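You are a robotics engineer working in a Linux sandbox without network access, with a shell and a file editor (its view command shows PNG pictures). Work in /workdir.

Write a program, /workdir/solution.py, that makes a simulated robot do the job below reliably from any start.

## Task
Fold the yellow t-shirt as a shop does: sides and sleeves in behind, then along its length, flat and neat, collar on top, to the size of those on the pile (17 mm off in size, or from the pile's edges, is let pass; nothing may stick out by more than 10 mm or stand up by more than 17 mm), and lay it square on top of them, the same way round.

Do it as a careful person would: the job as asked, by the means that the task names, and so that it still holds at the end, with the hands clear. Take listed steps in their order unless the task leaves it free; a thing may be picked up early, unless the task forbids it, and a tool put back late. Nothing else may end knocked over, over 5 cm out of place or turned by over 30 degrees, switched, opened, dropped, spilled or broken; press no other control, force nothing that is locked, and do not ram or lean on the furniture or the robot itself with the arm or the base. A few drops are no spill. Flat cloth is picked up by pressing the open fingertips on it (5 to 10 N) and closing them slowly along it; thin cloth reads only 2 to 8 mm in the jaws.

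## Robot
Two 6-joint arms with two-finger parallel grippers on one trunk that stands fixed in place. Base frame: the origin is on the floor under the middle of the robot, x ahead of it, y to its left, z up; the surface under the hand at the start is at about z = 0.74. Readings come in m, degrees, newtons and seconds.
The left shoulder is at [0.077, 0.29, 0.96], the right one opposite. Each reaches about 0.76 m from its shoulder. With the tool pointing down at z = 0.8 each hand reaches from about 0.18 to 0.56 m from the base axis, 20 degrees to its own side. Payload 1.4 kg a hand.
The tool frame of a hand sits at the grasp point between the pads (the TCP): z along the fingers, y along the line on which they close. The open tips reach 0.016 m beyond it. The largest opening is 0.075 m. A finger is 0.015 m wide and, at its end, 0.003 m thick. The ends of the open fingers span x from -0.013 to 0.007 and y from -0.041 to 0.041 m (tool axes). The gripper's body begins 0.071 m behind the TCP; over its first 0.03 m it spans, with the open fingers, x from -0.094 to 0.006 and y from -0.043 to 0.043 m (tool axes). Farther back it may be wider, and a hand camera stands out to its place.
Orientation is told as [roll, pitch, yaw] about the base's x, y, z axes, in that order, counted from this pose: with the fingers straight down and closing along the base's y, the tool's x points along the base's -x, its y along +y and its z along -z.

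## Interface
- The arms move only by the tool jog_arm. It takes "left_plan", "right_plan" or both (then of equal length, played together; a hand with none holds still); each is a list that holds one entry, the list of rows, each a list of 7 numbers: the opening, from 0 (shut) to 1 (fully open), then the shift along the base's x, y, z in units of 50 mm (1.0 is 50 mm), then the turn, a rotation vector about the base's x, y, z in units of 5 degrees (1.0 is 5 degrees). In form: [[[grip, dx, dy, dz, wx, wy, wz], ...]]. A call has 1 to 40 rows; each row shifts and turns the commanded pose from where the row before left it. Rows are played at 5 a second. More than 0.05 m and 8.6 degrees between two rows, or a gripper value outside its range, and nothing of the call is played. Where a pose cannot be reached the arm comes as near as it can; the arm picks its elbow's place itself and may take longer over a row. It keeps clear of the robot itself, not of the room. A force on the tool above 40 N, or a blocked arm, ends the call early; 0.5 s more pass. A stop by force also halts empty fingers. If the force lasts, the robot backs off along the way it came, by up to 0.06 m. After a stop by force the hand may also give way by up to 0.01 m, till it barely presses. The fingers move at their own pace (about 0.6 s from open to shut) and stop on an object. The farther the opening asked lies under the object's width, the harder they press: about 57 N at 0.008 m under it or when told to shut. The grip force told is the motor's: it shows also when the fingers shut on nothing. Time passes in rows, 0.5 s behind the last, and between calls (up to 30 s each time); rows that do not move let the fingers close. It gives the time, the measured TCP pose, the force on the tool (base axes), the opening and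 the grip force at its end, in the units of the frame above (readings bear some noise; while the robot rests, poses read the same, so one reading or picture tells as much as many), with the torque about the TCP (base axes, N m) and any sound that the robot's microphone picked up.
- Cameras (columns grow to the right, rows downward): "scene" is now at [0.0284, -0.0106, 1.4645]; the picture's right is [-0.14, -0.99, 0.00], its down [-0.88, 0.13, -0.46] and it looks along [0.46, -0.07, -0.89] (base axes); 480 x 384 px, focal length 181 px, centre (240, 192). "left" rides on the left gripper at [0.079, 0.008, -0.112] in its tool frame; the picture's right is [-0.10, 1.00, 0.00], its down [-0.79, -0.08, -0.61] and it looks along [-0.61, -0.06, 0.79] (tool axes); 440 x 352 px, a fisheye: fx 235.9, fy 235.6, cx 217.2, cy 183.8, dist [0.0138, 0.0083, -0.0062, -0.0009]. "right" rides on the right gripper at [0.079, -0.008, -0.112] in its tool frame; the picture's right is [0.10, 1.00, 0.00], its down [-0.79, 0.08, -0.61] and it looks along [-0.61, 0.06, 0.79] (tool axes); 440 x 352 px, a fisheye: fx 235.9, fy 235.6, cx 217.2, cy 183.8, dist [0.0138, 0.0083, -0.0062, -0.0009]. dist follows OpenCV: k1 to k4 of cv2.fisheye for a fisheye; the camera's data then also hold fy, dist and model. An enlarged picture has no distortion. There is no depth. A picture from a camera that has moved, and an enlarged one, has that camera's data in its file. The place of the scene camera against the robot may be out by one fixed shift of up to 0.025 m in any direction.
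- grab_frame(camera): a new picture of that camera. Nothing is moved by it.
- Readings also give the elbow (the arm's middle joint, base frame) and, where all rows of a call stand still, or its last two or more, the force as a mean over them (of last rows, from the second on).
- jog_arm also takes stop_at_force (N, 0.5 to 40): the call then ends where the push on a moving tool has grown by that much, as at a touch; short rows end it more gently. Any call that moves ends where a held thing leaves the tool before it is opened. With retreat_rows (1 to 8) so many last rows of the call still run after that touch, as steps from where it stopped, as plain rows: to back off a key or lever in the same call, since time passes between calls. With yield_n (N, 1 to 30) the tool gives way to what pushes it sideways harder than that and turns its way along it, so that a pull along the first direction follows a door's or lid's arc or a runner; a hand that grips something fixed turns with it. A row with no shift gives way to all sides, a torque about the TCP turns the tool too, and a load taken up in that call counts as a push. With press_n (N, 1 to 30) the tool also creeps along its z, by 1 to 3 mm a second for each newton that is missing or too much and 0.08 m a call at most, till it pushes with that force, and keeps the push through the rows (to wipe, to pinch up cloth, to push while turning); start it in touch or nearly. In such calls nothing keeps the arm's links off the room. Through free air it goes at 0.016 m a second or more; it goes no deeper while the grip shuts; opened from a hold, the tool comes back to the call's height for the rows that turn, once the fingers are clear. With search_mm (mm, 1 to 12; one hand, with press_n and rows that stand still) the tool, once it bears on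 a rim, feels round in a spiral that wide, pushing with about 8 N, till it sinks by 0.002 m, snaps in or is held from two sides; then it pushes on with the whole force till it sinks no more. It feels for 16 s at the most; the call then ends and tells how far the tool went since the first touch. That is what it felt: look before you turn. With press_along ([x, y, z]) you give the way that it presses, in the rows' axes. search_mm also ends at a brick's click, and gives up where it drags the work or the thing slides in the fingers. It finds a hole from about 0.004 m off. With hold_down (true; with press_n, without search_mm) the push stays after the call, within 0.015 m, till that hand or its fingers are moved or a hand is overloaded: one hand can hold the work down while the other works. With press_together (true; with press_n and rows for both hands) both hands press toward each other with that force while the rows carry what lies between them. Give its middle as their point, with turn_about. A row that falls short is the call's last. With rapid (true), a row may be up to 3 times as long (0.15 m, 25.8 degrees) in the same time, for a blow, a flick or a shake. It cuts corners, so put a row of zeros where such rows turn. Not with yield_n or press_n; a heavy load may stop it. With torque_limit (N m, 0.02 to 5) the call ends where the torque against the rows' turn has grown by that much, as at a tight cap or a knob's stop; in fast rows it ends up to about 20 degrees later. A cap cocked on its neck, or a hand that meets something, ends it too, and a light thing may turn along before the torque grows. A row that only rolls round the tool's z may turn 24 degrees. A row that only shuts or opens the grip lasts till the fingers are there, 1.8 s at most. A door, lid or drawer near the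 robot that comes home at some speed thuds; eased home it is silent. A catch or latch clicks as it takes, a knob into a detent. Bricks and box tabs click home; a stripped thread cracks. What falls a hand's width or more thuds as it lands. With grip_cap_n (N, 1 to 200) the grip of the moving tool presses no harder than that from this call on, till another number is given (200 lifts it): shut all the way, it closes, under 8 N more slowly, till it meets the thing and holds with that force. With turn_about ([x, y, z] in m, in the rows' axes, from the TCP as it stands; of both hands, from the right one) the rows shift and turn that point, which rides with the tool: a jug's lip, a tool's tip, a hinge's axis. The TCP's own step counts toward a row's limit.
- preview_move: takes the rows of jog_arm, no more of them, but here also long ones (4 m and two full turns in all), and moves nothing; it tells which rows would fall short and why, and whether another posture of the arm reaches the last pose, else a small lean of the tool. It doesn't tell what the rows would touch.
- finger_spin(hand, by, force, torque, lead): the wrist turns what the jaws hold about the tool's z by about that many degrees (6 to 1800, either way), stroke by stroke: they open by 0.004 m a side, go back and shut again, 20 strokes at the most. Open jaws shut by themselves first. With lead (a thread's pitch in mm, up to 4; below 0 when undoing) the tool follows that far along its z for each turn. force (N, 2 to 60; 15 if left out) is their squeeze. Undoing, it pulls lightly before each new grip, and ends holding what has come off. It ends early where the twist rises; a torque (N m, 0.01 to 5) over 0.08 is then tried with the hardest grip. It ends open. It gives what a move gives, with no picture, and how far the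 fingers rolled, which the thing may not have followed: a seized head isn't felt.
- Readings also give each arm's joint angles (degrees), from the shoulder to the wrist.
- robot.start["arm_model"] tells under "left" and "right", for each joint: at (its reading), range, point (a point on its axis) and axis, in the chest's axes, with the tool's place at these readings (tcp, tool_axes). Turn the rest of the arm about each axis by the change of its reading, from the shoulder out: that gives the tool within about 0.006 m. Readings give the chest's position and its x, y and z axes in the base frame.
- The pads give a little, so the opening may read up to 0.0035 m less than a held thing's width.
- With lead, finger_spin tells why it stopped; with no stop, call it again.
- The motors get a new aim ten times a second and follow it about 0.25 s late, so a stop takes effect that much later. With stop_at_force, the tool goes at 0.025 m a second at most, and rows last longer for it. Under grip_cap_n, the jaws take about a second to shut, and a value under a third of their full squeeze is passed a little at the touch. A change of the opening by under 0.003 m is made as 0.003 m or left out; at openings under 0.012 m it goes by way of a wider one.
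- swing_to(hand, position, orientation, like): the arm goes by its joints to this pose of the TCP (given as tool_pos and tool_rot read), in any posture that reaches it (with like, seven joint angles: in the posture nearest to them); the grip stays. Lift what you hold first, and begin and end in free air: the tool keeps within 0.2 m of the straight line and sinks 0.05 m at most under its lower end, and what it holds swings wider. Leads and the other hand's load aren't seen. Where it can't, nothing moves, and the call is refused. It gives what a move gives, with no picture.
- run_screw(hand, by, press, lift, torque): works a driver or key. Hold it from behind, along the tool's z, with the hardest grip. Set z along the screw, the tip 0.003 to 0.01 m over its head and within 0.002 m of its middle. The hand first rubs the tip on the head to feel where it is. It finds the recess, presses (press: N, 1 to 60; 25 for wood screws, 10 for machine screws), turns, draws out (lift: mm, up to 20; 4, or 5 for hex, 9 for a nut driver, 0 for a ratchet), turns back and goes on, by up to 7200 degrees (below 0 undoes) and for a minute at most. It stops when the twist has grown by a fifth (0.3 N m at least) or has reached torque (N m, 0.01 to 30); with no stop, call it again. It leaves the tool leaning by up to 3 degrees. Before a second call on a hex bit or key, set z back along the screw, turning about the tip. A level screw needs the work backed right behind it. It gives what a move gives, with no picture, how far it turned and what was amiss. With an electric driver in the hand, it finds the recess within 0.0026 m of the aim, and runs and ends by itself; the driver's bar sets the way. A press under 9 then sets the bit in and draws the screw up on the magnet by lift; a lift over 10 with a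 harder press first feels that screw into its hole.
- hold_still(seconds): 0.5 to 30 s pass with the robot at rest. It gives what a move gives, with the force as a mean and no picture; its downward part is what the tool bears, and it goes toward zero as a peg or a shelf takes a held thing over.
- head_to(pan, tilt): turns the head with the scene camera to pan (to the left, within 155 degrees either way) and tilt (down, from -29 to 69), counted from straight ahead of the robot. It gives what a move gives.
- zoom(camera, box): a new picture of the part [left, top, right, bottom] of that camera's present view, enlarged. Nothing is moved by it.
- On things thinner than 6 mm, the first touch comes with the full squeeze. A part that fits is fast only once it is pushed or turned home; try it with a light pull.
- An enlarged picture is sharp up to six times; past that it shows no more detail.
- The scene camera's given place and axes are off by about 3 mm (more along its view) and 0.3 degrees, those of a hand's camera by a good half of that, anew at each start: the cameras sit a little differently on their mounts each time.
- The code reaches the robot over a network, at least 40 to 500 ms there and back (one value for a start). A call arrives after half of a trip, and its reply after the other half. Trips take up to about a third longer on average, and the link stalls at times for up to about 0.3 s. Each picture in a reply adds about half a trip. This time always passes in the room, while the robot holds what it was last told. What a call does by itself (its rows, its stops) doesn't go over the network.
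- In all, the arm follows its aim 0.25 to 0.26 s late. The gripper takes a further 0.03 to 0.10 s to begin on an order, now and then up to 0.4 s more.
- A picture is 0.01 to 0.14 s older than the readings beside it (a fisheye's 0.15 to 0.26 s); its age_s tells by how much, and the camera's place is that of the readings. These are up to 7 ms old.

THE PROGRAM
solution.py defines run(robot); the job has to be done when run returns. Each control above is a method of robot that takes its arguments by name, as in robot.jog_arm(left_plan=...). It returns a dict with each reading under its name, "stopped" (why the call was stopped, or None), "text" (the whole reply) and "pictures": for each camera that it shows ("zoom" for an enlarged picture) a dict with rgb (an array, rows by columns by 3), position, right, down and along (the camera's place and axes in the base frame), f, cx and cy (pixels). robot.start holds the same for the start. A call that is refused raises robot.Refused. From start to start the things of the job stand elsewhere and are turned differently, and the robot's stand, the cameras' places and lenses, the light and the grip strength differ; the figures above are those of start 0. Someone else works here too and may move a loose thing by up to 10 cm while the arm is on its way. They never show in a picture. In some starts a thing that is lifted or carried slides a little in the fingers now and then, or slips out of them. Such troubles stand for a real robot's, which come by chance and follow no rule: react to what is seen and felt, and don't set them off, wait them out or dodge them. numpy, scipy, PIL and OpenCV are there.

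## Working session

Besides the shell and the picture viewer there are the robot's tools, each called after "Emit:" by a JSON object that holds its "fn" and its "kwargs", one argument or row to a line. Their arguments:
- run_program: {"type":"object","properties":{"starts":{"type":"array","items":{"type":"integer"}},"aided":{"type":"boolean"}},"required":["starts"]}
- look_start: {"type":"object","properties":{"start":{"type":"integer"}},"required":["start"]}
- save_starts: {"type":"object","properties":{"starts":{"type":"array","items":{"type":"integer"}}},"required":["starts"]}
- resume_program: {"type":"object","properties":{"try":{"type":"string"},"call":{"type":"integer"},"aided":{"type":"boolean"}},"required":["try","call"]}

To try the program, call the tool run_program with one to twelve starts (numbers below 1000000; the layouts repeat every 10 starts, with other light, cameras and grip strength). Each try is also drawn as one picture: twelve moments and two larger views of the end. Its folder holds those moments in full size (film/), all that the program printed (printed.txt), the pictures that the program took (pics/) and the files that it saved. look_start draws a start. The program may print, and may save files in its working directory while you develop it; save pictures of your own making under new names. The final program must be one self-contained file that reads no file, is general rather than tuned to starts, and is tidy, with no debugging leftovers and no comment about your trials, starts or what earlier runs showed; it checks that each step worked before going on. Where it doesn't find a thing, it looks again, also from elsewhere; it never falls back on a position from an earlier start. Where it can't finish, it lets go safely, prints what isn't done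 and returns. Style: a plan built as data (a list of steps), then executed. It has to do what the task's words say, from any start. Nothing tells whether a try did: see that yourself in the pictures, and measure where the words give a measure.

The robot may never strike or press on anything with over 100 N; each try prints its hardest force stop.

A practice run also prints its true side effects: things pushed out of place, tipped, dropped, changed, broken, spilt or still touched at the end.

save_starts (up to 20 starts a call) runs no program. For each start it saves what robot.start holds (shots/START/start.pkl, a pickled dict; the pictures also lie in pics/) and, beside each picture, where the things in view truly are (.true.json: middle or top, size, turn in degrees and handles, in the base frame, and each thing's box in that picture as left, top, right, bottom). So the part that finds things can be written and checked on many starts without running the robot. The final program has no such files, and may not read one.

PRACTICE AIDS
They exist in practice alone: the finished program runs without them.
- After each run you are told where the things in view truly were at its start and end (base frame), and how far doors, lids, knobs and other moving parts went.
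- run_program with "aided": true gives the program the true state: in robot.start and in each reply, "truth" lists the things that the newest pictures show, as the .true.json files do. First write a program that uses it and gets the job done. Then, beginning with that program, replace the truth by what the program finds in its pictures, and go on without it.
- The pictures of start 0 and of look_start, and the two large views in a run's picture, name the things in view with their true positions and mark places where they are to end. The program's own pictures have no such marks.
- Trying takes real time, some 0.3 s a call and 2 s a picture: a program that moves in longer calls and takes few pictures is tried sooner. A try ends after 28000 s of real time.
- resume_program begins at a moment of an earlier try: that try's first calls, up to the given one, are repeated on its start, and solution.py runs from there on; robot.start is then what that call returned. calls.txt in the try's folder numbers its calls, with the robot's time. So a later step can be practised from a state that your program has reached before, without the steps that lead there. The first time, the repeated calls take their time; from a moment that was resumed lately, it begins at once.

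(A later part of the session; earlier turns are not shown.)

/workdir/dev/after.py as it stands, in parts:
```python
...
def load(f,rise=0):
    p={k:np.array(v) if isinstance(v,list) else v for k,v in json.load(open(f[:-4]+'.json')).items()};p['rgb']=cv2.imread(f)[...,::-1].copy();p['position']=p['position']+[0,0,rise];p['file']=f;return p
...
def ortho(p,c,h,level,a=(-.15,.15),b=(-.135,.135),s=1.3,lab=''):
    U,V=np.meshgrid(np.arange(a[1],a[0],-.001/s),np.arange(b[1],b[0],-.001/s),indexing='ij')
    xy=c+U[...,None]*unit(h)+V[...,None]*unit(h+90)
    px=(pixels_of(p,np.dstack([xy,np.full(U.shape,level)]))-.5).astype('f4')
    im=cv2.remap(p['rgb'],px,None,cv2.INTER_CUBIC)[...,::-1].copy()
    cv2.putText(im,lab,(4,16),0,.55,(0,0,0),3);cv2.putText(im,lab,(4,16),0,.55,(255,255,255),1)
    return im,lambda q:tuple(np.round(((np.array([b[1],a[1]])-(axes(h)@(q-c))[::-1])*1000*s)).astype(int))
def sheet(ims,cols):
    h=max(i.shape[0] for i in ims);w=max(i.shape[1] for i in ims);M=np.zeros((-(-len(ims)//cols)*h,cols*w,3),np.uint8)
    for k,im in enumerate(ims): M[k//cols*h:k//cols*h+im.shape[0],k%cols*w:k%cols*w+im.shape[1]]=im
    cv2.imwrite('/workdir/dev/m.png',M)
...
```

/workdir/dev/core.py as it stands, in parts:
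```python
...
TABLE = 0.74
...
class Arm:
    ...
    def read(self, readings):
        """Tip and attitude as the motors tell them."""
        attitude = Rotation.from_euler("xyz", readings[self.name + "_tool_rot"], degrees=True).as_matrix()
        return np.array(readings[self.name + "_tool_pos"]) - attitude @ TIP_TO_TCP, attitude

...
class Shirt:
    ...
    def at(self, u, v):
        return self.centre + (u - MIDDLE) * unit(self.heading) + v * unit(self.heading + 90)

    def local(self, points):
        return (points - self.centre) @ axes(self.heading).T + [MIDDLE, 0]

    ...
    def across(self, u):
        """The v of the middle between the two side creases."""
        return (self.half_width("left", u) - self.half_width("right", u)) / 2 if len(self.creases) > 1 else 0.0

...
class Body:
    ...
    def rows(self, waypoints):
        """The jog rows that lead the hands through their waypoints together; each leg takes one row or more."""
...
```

View /workdir/dev/m.png

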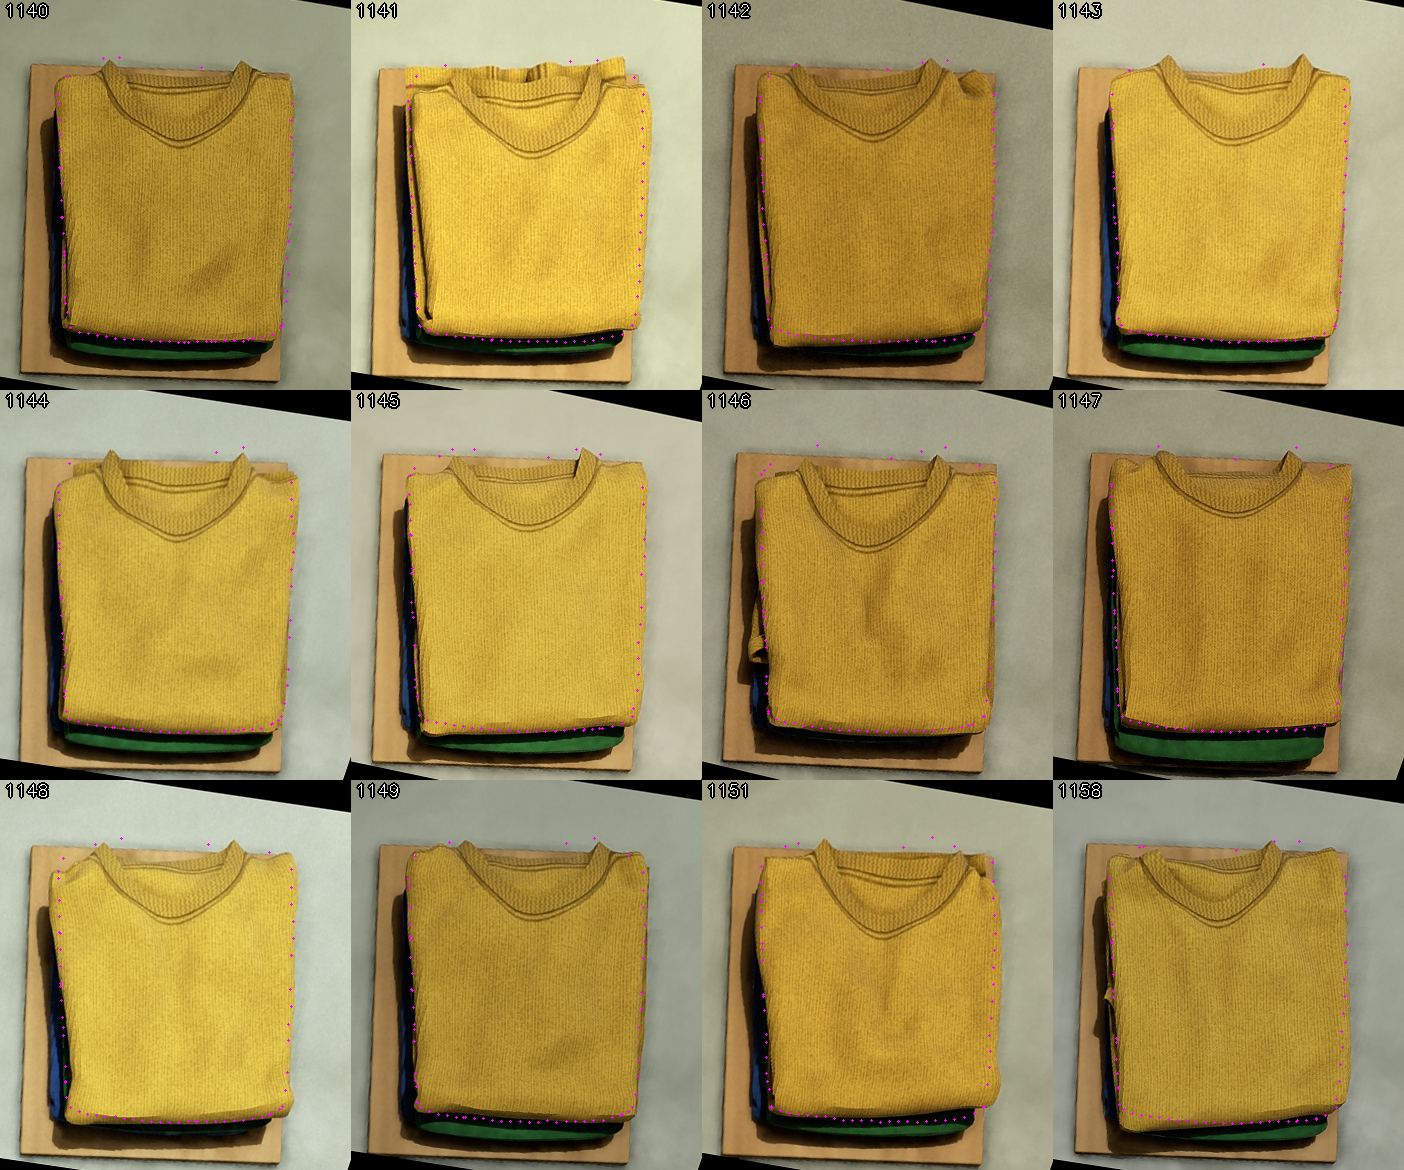

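```bash
cd /workdir; cat > dev/cuffs.py <<'E'
import sys;sys.path.insert(0,'/workdir/dev')
from after import *
ims=[];rows=[]
Y=lambda T:[t for t in T if 'yellow' in t['name']][0]
for d in sorted(sum((glob.glob(a) for a in sys.argv[1:]),[])):
    if not os.path.exists(d+'/state_7.pkl'): continue
    out=[]
    for i in(5,6):
        f=sorted(glob.glob(d+f'/s{i}_*zoom.pkl'))[-1];p,T,_=pickle.load(open(f,'rb'));t=Y(T);c=np.array(t['own_corners']);n=np.array(t['neck'][:2])
        s=pickle.load(open(d+f'/state_{i}.pkl','rb'))['job']['shirt']
        off=s.at(.4345,0)-n
        l=s.local(c[2:,:2]+off);l[:,1]-=[s.across(u) for u in l[:,0]];out+=[l.ravel()*1e3,(c[2:,2]-TABLE)*1e3]
    c7=np.array(eval(re.search(r'cuffs=(\[\[.*?\]\])',open(d+'/log.txt').read())[1]))
    rows.append((c7[1,1],d,out,c7))
    im,g=ortho(p,s.at(.3,s.across(.3)),s.axis,TABLE+.012,a=(-.16,.17),b=(-.11,.11),s=1.2,lab=f'{d[-4:]} {c7[1,1]:.0f}')
    for q in c[2:,:2]+off: cv2.circle(im,g(q),4,(0,0,255),1)
    ims.append((c7[1,1],im))
for _,d,out,c7 in sorted(rows,key=lambda r:r[0]): print(d[5:8],d[-4:],'s5',out[0],out[1],'s6',out[2],out[3],'after',c7.ravel())
sheet([i for _,i in sorted(ims,key=lambda r:r[0])],6)
E
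python dev/cuffs.py 'runs/046*' 'runs/041*[13579]'
```

```text
046 1147 s5 [371.  42. 368. -37.] [16. 17.] s6 [371.  39. 368. -40.] [16. 17.] after [ -2. -40.  31.   4.]
041 1109 s5 [371.  51. 372. -49.] [12. 15.] s6 [373.  48. 377. -50.] [12. 15.] after [-15. -34.  19.  14.]
046 1151 s5 [355.  36. 374. -35.] [21. 16.] s6 [359.  36. 380. -36.] [21. 16.] after [-25. -55. -24.  22.]
046 1144 s5 [359.  41. 363. -42.] [ 9. 18.] s6 [364.  38. 370. -44.] [ 9. 18.] after [-18. -51.   3.  29.]
041 1101 s5 [367.  46. 370. -46.] [14. 14.] s6 [367.  41. 372. -48.] [15. 15.] after [  4. -34.  -5.  29.]
041 1103 s5 [354.  41. 365. -55.] [17. 13.] s6 [356.  39. 370. -53.] [17. 13.] after [ -4. -17.  24.  36.]
041 1105 s5 [362.  31. 367. -50.] [11. 21.] s6 [364.  30. 368. -50.] [12. 21.] after [  5. -43.   0.  42.]
046 1143 s5 [370.  37. 367. -36.] [10. 17.] s6 [374.  37. 374. -36.] [10. 17.] after [-16. -58.  24.  45.]
046 1141 s5 [366.  33. 359. -43.] [ 9. 22.] s6 [368.  33. 362. -43.] [ 9. 22.] after [-34. -38. -19.  46.]
046 1145 s5 [362.  13. 363. -38.] [18. 25.] s6 [364.  11. 365. -40.] [18. 26.] after [ -5. -34.  21.  49.]
046 1140 s5 [362.  32. 366. -37.] [19. 21.] s6 [360.  31. 367. -39.] [19. 20.] after [-21. -49.   5.  55.]
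046 1149 s5 [352.  40. 370. -44.] [10. 17.] s6 [356.  38. 377. -44.] [10. 16.] after [-29. -53.  28.  55.]
041 1107 s5 [367.  36. 368. -52.] [10. 13.] s6 [367.  34. 369. -52.] [10. 13.] after [-26. -18.  28.  64.]
046 1148 s5 [365.  32. 366. -39.] [15. 17.] s6 [366.  28. 368. -42.] [14. 18.] after [ 10. -38.  -3.  69.]
046 1142 s5 [367.  38. 362. -35.] [18. 18.] s6 [367.  35. 362. -37.] [17. 17.] after [ -3. -45.  -1.  73.]
041 1117 s5 [370.  41. 362. -46.] [18. 18.] s6 [370.  37. 362. -47.] [18. 19.] after [-13. -49.  -2.  76.]
046 1158 s5 [361.  25. 369. -39.] [12. 14.] s6 [363.  24. 370. -39.] [12. 14.] after [ -4. -46.  -6.  81.]
046 1146 s5 [368.  42. 364. -35.] [12. 20.] s6 [369.  39. 367. -38.] [12. 20.] after [-21. -58. -32.  89.]
```

View /workdir/dev/m.png

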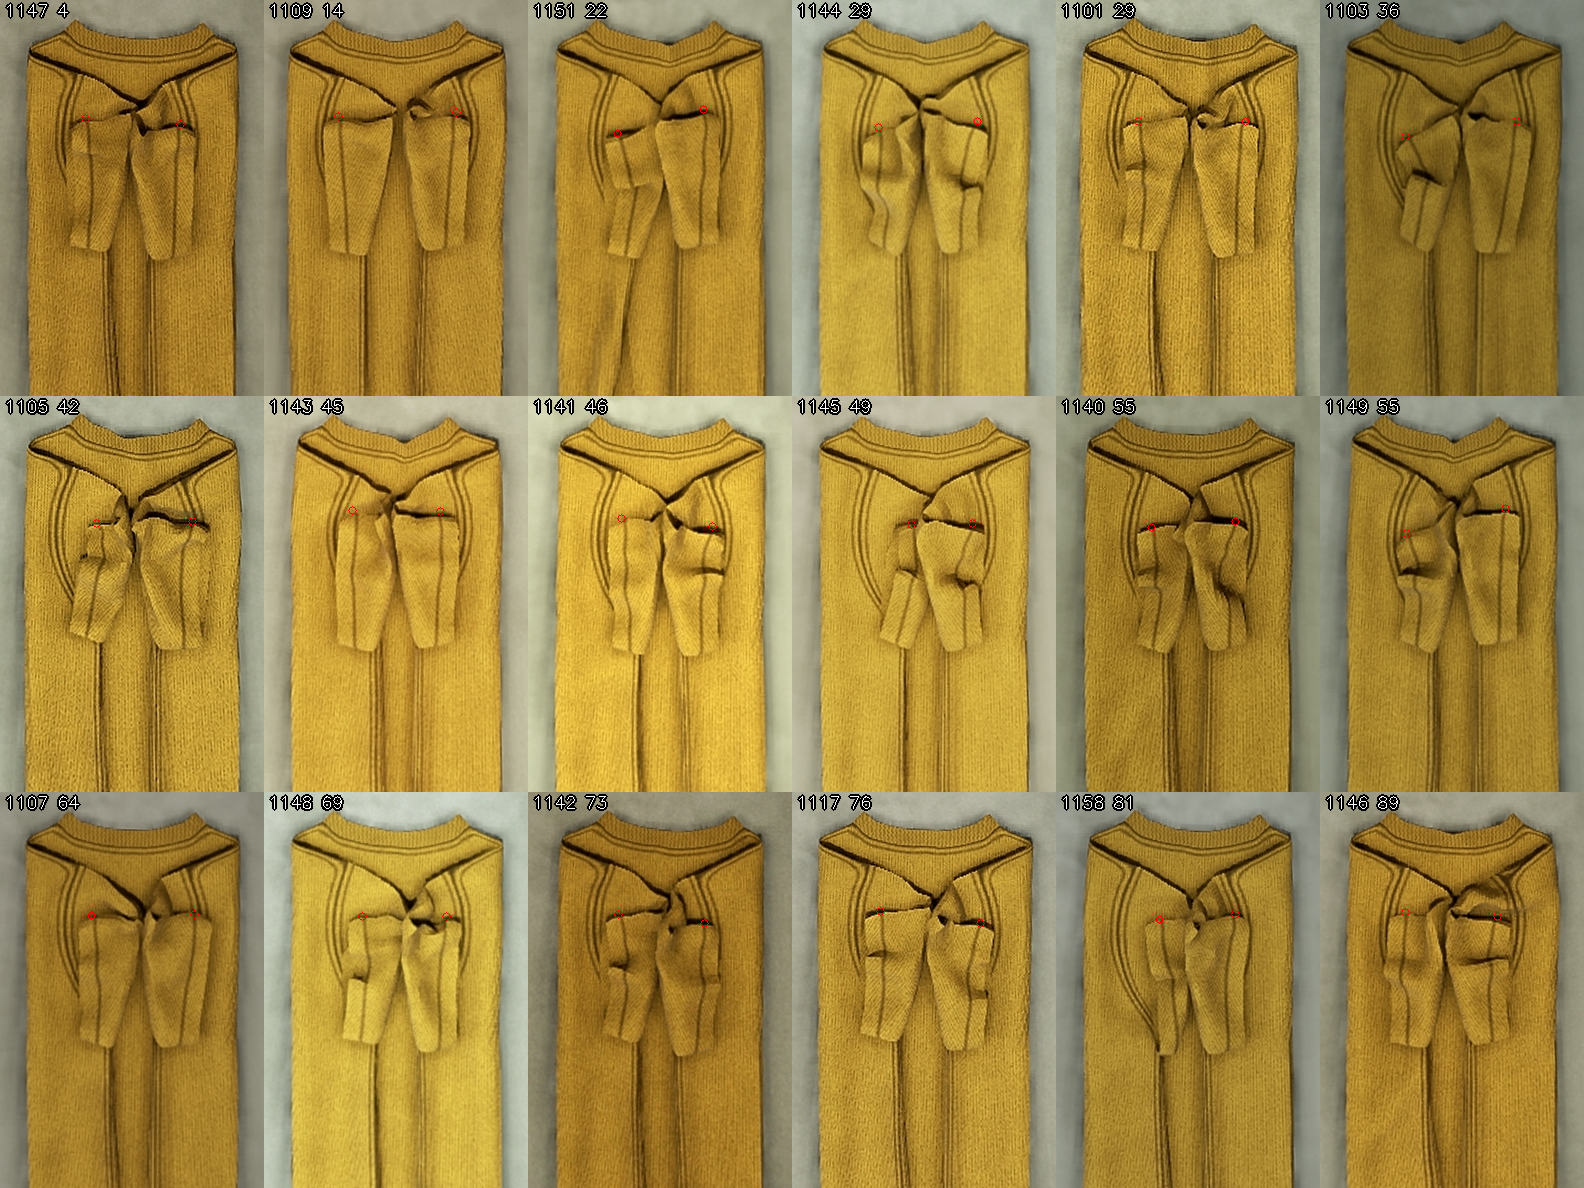

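```bash
cd /workdir; wc -l dev/parts/*.py; cat dev/parts/f_job.py
```

```text
   57 dev/parts/a_head.py
  167 dev/parts/b_arm.py
  224 dev/parts/c_see.py
   84 dev/parts/d_cal.py
  121 dev/parts/e_body.py
  520 dev/parts/f_job.py
 1173 total
# ---------------------------------------------------------------------------------------------
# The pile's board

PILE_TOP = TABLE + 0.045                        # level of the pile's outline
LAID_TOP = PILE_TOP + 0.028                     # the same with the yellow shirt on it
BOARD_HALF = 0.11
BOARD_LEEWAY = np.array([0.025, 0.025, 12])     # how near to a goal (x, y, heading) the board is to come
TIGHTEST_BEND = 3.7                             # radians a metre, for the board pushed by one hand


def pushed(board, way, bend):
    """Where a board (x, y, heading) comes to when it is pushed some way to its left, along an arc."""
    twist = np.degrees(way * bend)
    return board + np.r_[way * np.sinc(twist / 360) * unit(board[2] + twist / 2 + 90), twist]


def lever_for(bend):
    """How far from the middle of its edge the board has to be pushed to run along an arc of that bend."""
    return np.clip(0.0121 * bend + 0.00048 * bend ** 3, -0.065, 0.065)


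def first_push(board, goal, trespass):
    """Way and bend of the first of the fewest pushes that bring a board to a goal, with no stop that trespasses."""
    def misses(pushes):
        stops = [board]
        for way, bend in pushes.reshape(-1, 2):
            stops.append(pushed(stops[-1], way, bend))
        effort = pushes * np.resize([1.5, 0.04], len(pushes))
        return np.r_[effort, (stops[-1] - goal) / BOARD_LEEWAY, [trespass(stop) / 0.01 for stop in stops[1:-1]]]

    for count in 1, 2, 3:
        limits = np.tile([0.6, TIGHTEST_BEND], count)
        fits = [least_squares(misses, np.ravel(guess), bounds=(-limits, limits), x_scale=limits)
                for guess in product([(0.1, 0), (-0.1, 0)], repeat=count)]
        best = min(fits, key=lambda fit: fit.cost)
        if np.abs(best.fun[2 * count:]).max() < 0.6:
            break
    pushes = best.x.reshape(-1, 2)
    way, bend = next((push for push in pushes if abs(push[0]) > 0.025), pushes[np.abs(pushes[:, 0]).argmax()])
    return way / 2 if abs(way) > 0.26 else way, bend


# ---------------------------------------------------------------------------------------------
# The job

# Side folds
HEM_GRIP = 0.022, 0.036             # how far inside the hem and the side it is taken
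SLEEVE_GRIP = 0.352, 0.176          # u and v; taken there, the sleeve folds back on itself
WIDTH_ALLOWANCE = -0.009, 0.005     # on the pile's width, at the hem (which spreads later) and at the shoulder

# Length fold
SHOULDER_GRIP = 0.402, 0.03         # u, and how far inside the side crease
SHOULDER_SPLAY = 40                 # between the shirt's axis and the line along which the jaws close
ABOVE_HEM = 0.412                   # the u that comes to lie over the hem

# Laying
FOLD_GRIP = 0.03, 0.028             # how far inside the fold and the side the packet is taken
FOLD_BITE = 0.02                    # how far the fold then reaches beyond the fingertips
STEER = 1.3                         # the hands' turn to the left, against the trailing end's drift to the right
STEERED_WAY = 0.032                 # the last part of the pull, which is steered by sight

# The way out of the cloth: distance, height, and the part of the hand's roll that is left
WAY_OUT = [(0, 0, 1)] * 3 + [(0.012, 0, 0.9), (0.024, 0.003, 0.7), (0.034, 0.015, 0.5), (0.038, 0.06, 0.3)]


class Grip(NamedTuple):
    """A pinch: the inner finger stays near its spot while the outer one closes in from a heading."""
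    spot: np.ndarray
    outwards: float
    yaw: float
    gap: float
    pitch: float = 0.0
    dip: float = 0.0        # how far the jaws tilt, so that the outer finger stands lower
    push: float = 6.0

    def pose(self, gap, z):
        out, up = max(gap / 2, 0.002) * unit(self.dip)
        roll = -self.dip * np.sign(wrapped(self.outwards - self.yaw))
        return Pose(*self.spot + out * unit(self.outwards), z + up, self.yaw, self.pitch, roll, gap, self.push)

    def firmer(self):
        return self._replace(spot=self.spot - 0.004 * unit(self.outwards), gap=self.gap + 0.008, push=self.push + 1)


class Job:
    """What is known of the shirt and the pile, and what can be done with them."""

    def __init__(self, robot):
        self.body = Body(robot)
        self.shirt = self.pile = None
        self.hoped = None           # the shirt as it will be if the fold that is under way comes off
        self.home = None            # the pile's (x, y, heading) before it was first pushed
        self.seat = None            # how far along and across the laid shirt lies off the pile's middle
        self.strokes = 0
        self.laid = self.patted = False

    # Looking

    def look_at_shirt(self):
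        shirts = [shirt for shirt in (self.hoped, self.shirt) if shirt]
        _, outline = self.body.survey(yellow, TABLE + (0.003, 0.006, 0.009, 0.018)[len(shirts[0].creases)])
        likelier = min(shirts, key=lambda shirt: abs(len(shirt.samples()) * 1e-4 - outline.area))
        self.shirt, _ = likelier.placed(outline, 30 if "end" in likelier.creases else 60).fitted(outline)
        self.hoped = None
        return self.shirt

    def follow_shirt(self, heading):
        """See by its free half how the shirt has shifted under the hands."""
        _, outline = self.body.close_up(yellow, self.shirt.outline.level, self.shirt.samples())
        shirt = self.shirt.followed(outline, heading)
        if norm(shirt.middle - self.shirt.middle) > 0.035:
            raise Trouble("the shirt has been moved")
        self.shirt = shirt
        return shirt

    def look_at_pile(self):
        """Once the shirt hides the pile, the first look tells how it sits, and later ones where both have gone."""
        _, outline = self.body.survey(*((deep_yellow, LAID_TOP) if self.laid else (green, PILE_TOP)))
        creases = {"left": (0.09, 0.09), "right": (0.09, 0.09), "end": (MIDDLE, MIDDLE)}
        guess = Shirt(np.zeros(2), self.pile.axis if self.pile else 0.0, creases)
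        top, _ = guess.placed(outline, 30 if self.laid else 80).fitted(outline)
        if not self.laid:
            self.pile = top
        elif self.seat is None:
            self.shirt, self.seat = top, axes(self.pile.axis) @ (top.middle - self.pile.middle)
        else:
            self.pile = replace(top, centre=top.centre - self.seat @ axes(top.axis))
        return self.pile

    def drift(self):
        """How far the trailing end of the packet that the hands are pulling lies left of the pile's middle line."""
        pile = self.pile
        reach = np.vstack([pile.samples(), pile.samples() + 0.08 * unit(pile.axis)])
        _, outline = self.body.close_up(deep_yellow, LAID_TOP, reach)
        if outline.area < 0.015:
            return 0.0
        along, across = axes(pile.axis) @ (outline.points - pile.middle).T
        return np.percentile(across[np.abs(along.max() - along - 0.068) < 0.033], [5, 95]).mean()

    # Handling cloth

    def rub(self, paths):
        """Lead shut hands along paths with their tips pressed lightly on the shirt."""
        outline = self.shirt.outline
< truncated lines 203-302 >
... * np.clip(twist / 30, -1, 1), min(1, abs(twist) / 60)
        stops = [np.r_[start.middle, 0], np.r_[middle, twist + lag], np.r_[middle, twist]]
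        if via and share == 1:
            stops.insert(1, np.r_[self.body.place(*via), 0.45 * twist])
        states = stops[:1]
        for a, b in zip(stops, stops[1:]):
            states += list(np.linspace(a, b, 2 + int(max(norm((b - a)[:2]) / 0.025, abs(b - a)[2] / 6.5)))[1:])
        level = TABLE + (0.012 if "end" in start.creases else 0.003)
        paths = {}
        for hand, (u, v, first, last, pitch) in holds.items():
            spoke = start.at(u, v + start.across(u)) - start.middle
            spots = [state[:2] + (1 + stretch * min(k / 2, 1)) * spoke @ axes(state[2])
                     for k, state in enumerate(states)]
            yaws = np.linspace(last + share * (first - last), last, len(states))
            paths[hand] = [Pose(*spot, level, yaw, pitch, push=3.0) for spot, yaw in zip(spots, yaws)]
        self.rub(paths)
        self.shirt = replace(start, heading=start.heading + twist, centre=start.centre + middle - start.middle)
        self.look_at_shirt()

    def smooth(self):
        """Stroke out a ruck, along the side that has become the shorter."""
        shirt = self.shirt
        u, v = shirt.local(shirt.outline.points).T
        sides = {sign: u[np.abs(sign * v - 0.12) < 0.02] for sign in (1, -1)}
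        sign = min(sides, key=lambda sign: np.ptp(sides[sign]) if len(sides[sign]) else 0)
        paths = {}
        for hand, u in ("left", 0.345), ("right", 0.085):
            pose = Pose(*shirt.at(u, 0.11 * sign), TABLE + 0.003, -60 * HANDS[hand], push=3.0)
            paths[hand] = [pose, *between(pose, pose.moved(0.025 * HANDS[hand] * unit(shirt.heading)), 6)]
        self.rub(paths)
        self.strokes += 1
        self.look_at_shirt()

    def fold_side(self, side):
        """Fold a side with its sleeve over onto the back; the right hand takes the hem, the left the sleeve."""
        shirt, sign = self.shirt, HANDS[side]
        outwards = shirt.heading + 90 * sign
        hem = shirt.at(HEM_GRIP[0], sign * (BODY_HALF - HEM_GRIP[1]))
        hem = shirt.outline.inset(shirt.outline.inset(hem, shirt.heading + 180, HEM_GRIP[0]), outwards, HEM_GRIP[1])
        sleeve = shirt.at(SLEEVE_GRIP[0], sign * SLEEVE_GRIP[1])
        held = self.pinch({"right": Grip(hem, outwards, shirt.heading, gap=0.045),
                           "left": Grip(sleeve, outwards, shirt.heading - 180, gap=0.05)}, TABLE + 0.002)
        shirt, crease = self.follow_shirt(outwards + 180), self.crease()
        for other in shirt.creases.values():
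            crease += np.clip(crease - other, -0.008, 0.008)
        self.hoped = replace(shirt, creases={**shirt.creases, side: crease})
        inwards = shirt.heading - sign * (90 - heading_of([SHOULDER, crease[1] - crease[0]]))
        paths = {}
        for hand, slack, thickness in ("right", -0.0036, 0.004), ("left", 0.016, 0.008):
            u, v = shirt.local(held[hand].xy)
            travel = 2 * (sign * v - self.hoped.half_width(side, u)) - slack
            end = held[hand].moved(travel * unit(inwards)).but(z=TABLE + 0.014 + thickness * len(self.hoped.creases))
            paths[hand] = arc(held[hand], end, 0.4 * travel, 12)
        self.carry(paths)
        self.let_go({hand: inwards for hand in held})
        self.look_at_shirt()

    def fold_length(self):
        """Fold the shoulders, which lie towards the robot, over to the hem; the collar comes to lie on top."""
        shirt = self.shirt
        grips, (u, inset) = {}, SHOULDER_GRIP
        for hand, side in ("left", "right"), ("right", "left"):
            sign = HANDS[hand]
            spot = shirt.at(u, HANDS[side] * (shirt.half_width(side, u) - inset))
            outwards = shirt.axis - sign * SHOULDER_SPLAY
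            grips[hand] = Grip(shirt.outline.inset(spot, shirt.axis - 90 * sign, inset), outwards,
                               wrapped(outwards + 90 * sign), gap=0.052, pitch=34, dip=7)
        held = self.pinch(grips, TABLE + 0.007)
        shirt = self.follow_shirt(shirt.axis - 180)
        axis, crease = shirt.axis - 180.7, (shirt.hem + ABOVE_HEM) / 2
        creases = {"left": shirt.creases["right"], "right": shirt.creases["left"], "end": (crease, crease)}
        self.hoped = replace(shirt, heading=shirt.heading - 180, creases=creases)
        paths = {}
        for hand, pose in held.items():
            sign = HANDS[hand]
            apart = sign * unit(axis + 90)
            travel = 2 * (shirt.at(crease, shirt.across(crease)) - pose.xy) @ unit(axis)
            end = pose.moved(travel * unit(axis) + 0.008 * apart)
            end = end.but(z=TABLE + 0.022, yaw=axis - sign * (90 - SHOULDER_SPLAY), roll=-8 * sign)
            over = arc(pose.moved(up=0.015), end, 0.36 * travel, 18)
            # The hands draw together on the way, so that the sleeves swing in and not out.
            slacks = 0.012 * np.sin(np.linspace(0, np.pi, len(over) + 1)[1:]) ** 2
            paths[hand] = [pose.moved(up=0.008), *(each.moved(-slack * apart) for each, slack in zip(over, slacks))]
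        self.carry(paths)
        self.let_go({hand: axis + sign * SHOULDER_SPLAY for hand, sign in HANDS.items()})
        self.look_at_shirt()

    def push_pile(self, goal=None):
        """Push the pile's board by a long edge with the open right hand, along an arc towards a goal."""
        pile = self.look_at_pile()
        board = np.r_[pile.middle, pile.axis]
        home = board if self.home is None else self.home

        def trespass(stop):
            """How far the board would stand nearer the table's end than at first, or too near the shirt."""
            return max(0, home[1] - stop[1], 0 if self.laid else 0.31 - norm(stop[:2] - self.shirt.middle))

        way, bend = first_push(board, self.station(goal), trespass)
        side = np.sign(way)

        def fingers(part, clear=0.0):
            *middle, heading = pushed(board, part * way, bend)
            xy = middle + np.array([lever_for(bend), -side * (BOARD_HALF + clear)]) @ axes(heading)
            pose = Pose(*xy, TABLE + 0.004, heading - 90 * side, pitch=-2, gap=0.06)
            return self.body.arms["right"].level(pose, 2 if self.laid else 20)

        before = fingers(0, 0.036)
        self.body.hover({"right": before}, pile.outline, 0.1)
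        self.home = home
        path = [fingers(part ** 1.3) for part in np.linspace(0, 1, 4 + int(abs(way) / 0.011))]
        self.body.move({"right": [*(before.moved(up=up) for up in (0.03, 0.015, 0.007, 0.003, 0)),
                                  *between(before, path[0], 7), *path, path[-1],
                                  fingers(1, 0.027), fingers(1, 0.034).moved(up=0.1)]})
        self.pile = replace(pile, heading=pile.heading + np.degrees(way * bend))
        self.look_at_pile()

    def lay_on_pile(self):
        """Pull the packet by its fold up over the pile's far edge, and steer it along until it lies square on top."""
        pile, shirt = self.look_at_pile(), self.look_at_shirt()
        grips, outwards = {}, shirt.axis + 180
        for hand, sign in HANDS.items():
            u = shirt.end(sign * 0.07) + FOLD_GRIP[0]
            spot = shirt.at(u, sign * (shirt.half_width(hand, u) - FOLD_GRIP[1]))
            spot = shirt.outline.inset(spot, outwards, FOLD_GRIP[0])
            spot = shirt.outline.inset(spot, shirt.axis + 90 * sign, FOLD_GRIP[1])
            grips[hand] = Grip(spot, outwards, shirt.axis - 90 * sign, gap=0.05, pitch=32, dip=6)
        held = self.pinch(grips, TABLE + 0.004)

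        def holding(hand, short, height, steer=0.0):
            """A hand's pose at a height over the pile, while the packet is still short of its place."""
            sign, heading = HANDS[hand], pile.axis + steer
            across = (held[hand].xy - shirt.middle) @ unit(shirt.axis + 90) + 0.004 * sign
            xy = pile.middle + (short + FOLD_BITE - shirt.length / 2) * unit(pile.axis) + across * unit(heading + 90)
            return Pose(*xy, PILE_TOP + height, heading - 90 * sign, grips[hand].pitch, sign * (32 - 60 * short))

        paths = {}
        for hand, pose in held.items():
            rim = holding(hand, pile.length - FOLD_BITE, 0.082)
            raised = pose.towards(rim, 0.4).but(z=rim.z - 0.02)
            paths[hand] = [pose.moved(up=0.01), *between(pose.moved(up=0.02), raised, 4), *between(raised, rim, 3),
                           *between(rim, holding(hand, STEERED_WAY, 0.06, STEER), 16)]
        self.carry(paths)
        self.laid = True
        steer = np.clip(STEER - heading_of([0.09, self.drift()]), -9, 9)
        self.carry({hand: between(self.body.pose(hand), holding(hand, 0, 0.046, steer), 5) for hand in HANDS})
        self.let_go({hand: pile.axis + 180 for hand in HANDS}, gap=0.038)
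        self.look_at_pile()

    def pat(self, spots):
        """Pat the laid shirt with shut hands, at pairs of spots (along, across) from its middle."""
        shirt = self.shirt
        poses = {hand: [Pose(*shirt.middle + np.array([along, sign * across]) @ axes(shirt.axis), PILE_TOP + 0.022,
                             shirt.axis - 90 * sign, pitch=32) for along, across in spots]
                 for hand, sign in HANDS.items()}
        self.body.hover({hand: poses[hand][0] for hand in HANDS}, shirt.outline, 0.06)
        self.seat = None
        self.body.move({hand: [pose.moved(up=up).but(push=0 if up else 3.0) for pose in poses[hand]
                               for up in (0.04, 0.025, 0.01, 0, 0, 0.01, 0.04)] for hand in HANDS})
        self.patted = True
        self.look_at_pile()

    # Checks: each tells what is still to be done, if anything, and raises an Impasse for what cannot be mended

    def not_found(self):
        if not (self.shirt and self.pile):
            return "the shirt and the pile are not both found"
        if max(self.shirt.misfit(), self.pile.misfit()) > 0.005:
            return "the shirt or the pile does not look as it should"

    def not_slid(self, goal=None, **_):
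        middle, heading = self.berth(goal)
        if norm(self.shirt.middle - middle) > 0.025 or abs(self.shirt.axis - heading) > 8:
            return "the shirt does not lie where it is needed"

    def not_smooth(self):
        if self.shirt.misfit() > 0.0035 + 0.0007 * self.strokes:
            return "the shirt is rucked"

    def side_not_folded(self, side):
        if side not in self.shirt.creases:
            return f"the {side} side is not folded"
        if np.abs(self.shirt.creases[side] - self.crease()).max() > 0.025 or self.shirt.misfit() > 0.004:
            raise Impasse(f"the {side} side is folded askew")

    def length_not_folded(self):
        if "end" not in self.shirt.creases:
            return "the shirt is not folded along its length"
        if abs(self.shirt.length - self.pile.length) > 0.025 or self.shirt.misfit() > 0.005:
            raise Impasse("the shirt is folded askew along its length")

    def not_pushed(self, goal=None):
        station = self.station(goal)
        if station is not None:
            if norm(self.pile.middle - station[:2]) > 0.027 or abs(self.pile.axis - station[2]) > (12 if goal else 17):
                return "the pile does not stand where it should"

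    def not_laid(self):
        if not self.laid:
            return "the shirt is not on the pile"
        if np.abs(self.seat).max() > 0.017 or abs(self.shirt.axis - self.pile.axis) > 10:
            raise Impasse("the shirt does not lie square on the pile")

    def not_patted(self, **_):
        if not self.patted:
            return "the shirt is not patted flat"
        if max(abs(self.shirt.length - self.pile.length), abs(self.shirt.width - self.pile.width)) > 0.017:
            raise Impasse("the shirt is not of the pile's size")
        return self.not_laid()


# ---------------------------------------------------------------------------------------------
# The plan

class Step(NamedTuple):
    what: str
    action: Callable
    fault: Callable
    settings: dict = {}


PACKET_HOLDS = {"left": (0.31, 0.062, -75, -75, 32), "right": (0.31, -0.062, 78, 78, 32)}
PUT_BACK = Step("push the pile back into its place", Job.push_pile, Job.not_pushed)
PLAN = [
    Step("find the shirt and the pile", Job.find_things, Job.not_found),
    Step("turn the shirt across the table", Job.slide, Job.not_slid,
         dict(goal=(0.47, 0.07, 90), via=(0.465, 0.12),
              holds={"left": (0.3, 0.11, -55, 35, 0), "right": (0.09, -0.1, -30, 60, 0)})),
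    Step("smooth the shirt", Job.smooth, Job.not_smooth),
    Step("fold the near side in", Job.fold_side, Job.side_not_folded, dict(side="left")),
    Step("draw the shirt nearer", Job.slide, Job.not_slid,
         dict(goal=(0.335, 0.06, 90), holds={"left": (0.405, 0.03, -90, -90, 0), "right": (0.04, 0.05, 90, 90, 0)})),
    Step("fold the far side in", Job.fold_side, Job.side_not_folded, dict(side="right")),
    Step("turn the collar towards the robot", Job.slide, Job.not_slid,
         dict(goal=(0.455, 0.0, 180), via=(0.4, 0.05), stretch=0.015,
              holds={"left": (0.41, 0, -115, -80, 20), "right": (0.055, 0, 0, 70, 0)})),
    Step("fold the shoulders over to the hem", Job.fold_length, Job.length_not_folded),
    Step("make room for the pile", Job.slide, Job.not_slid,
         dict(goal=(0.685, 0.005, 10), stretch=0.07, holds=PACKET_HOLDS)),
    Step("push the pile in front of the shirt", Job.push_pile, Job.not_pushed, dict(goal=(0.39, -0.056, 10))),
    Step("line the shirt up with the pile", Job.slide, Job.not_slid, dict(stretch=0.07, holds=PACKET_HOLDS)),
    Step("pull the shirt onto the pile", Job.lay_on_pile, Job.not_laid),
    Step("pat the shirt flat", Job.pat, Job.not_patted,
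         dict(spots=[(-0.085, 0.06), (-0.03, 0.058), (0.025, 0.058), (0.07, 0.062)])),
    PUT_BACK,
]
TRIES = 9


def carry_out(job, step):
    """Do a step until its check finds no fault. Returns the fault that remains, if any."""
    try:
        for _ in range(TRIES):
            if not step.fault(job, **step.settings):
                break
            try:
                step.action(job, **step.settings)
            except Trouble as trouble:
                print(f"While trying to {step.what}: {trouble}.")
                job.recover()
        return step.fault(job, **step.settings)
    except (Trouble, Impasse, job.body.robot.Refused) as trouble:
        return str(trouble)


def run(robot):
    job = Job(robot)
    for number, step in enumerate(PLAN):
        fault = carry_out(job, step)
        if fault:
            with suppress(Trouble):
                job.clear_hands()
            undone = PLAN[number:]
            if step is not PUT_BACK and not carry_out(job, PUT_BACK):
                undone.remove(PUT_BACK)
            print(f"Giving up: {fault}. Not done: {'; '.join(step.what for step in undone)}.")
            return
    print("The shirt lies folded on the pile.")
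```

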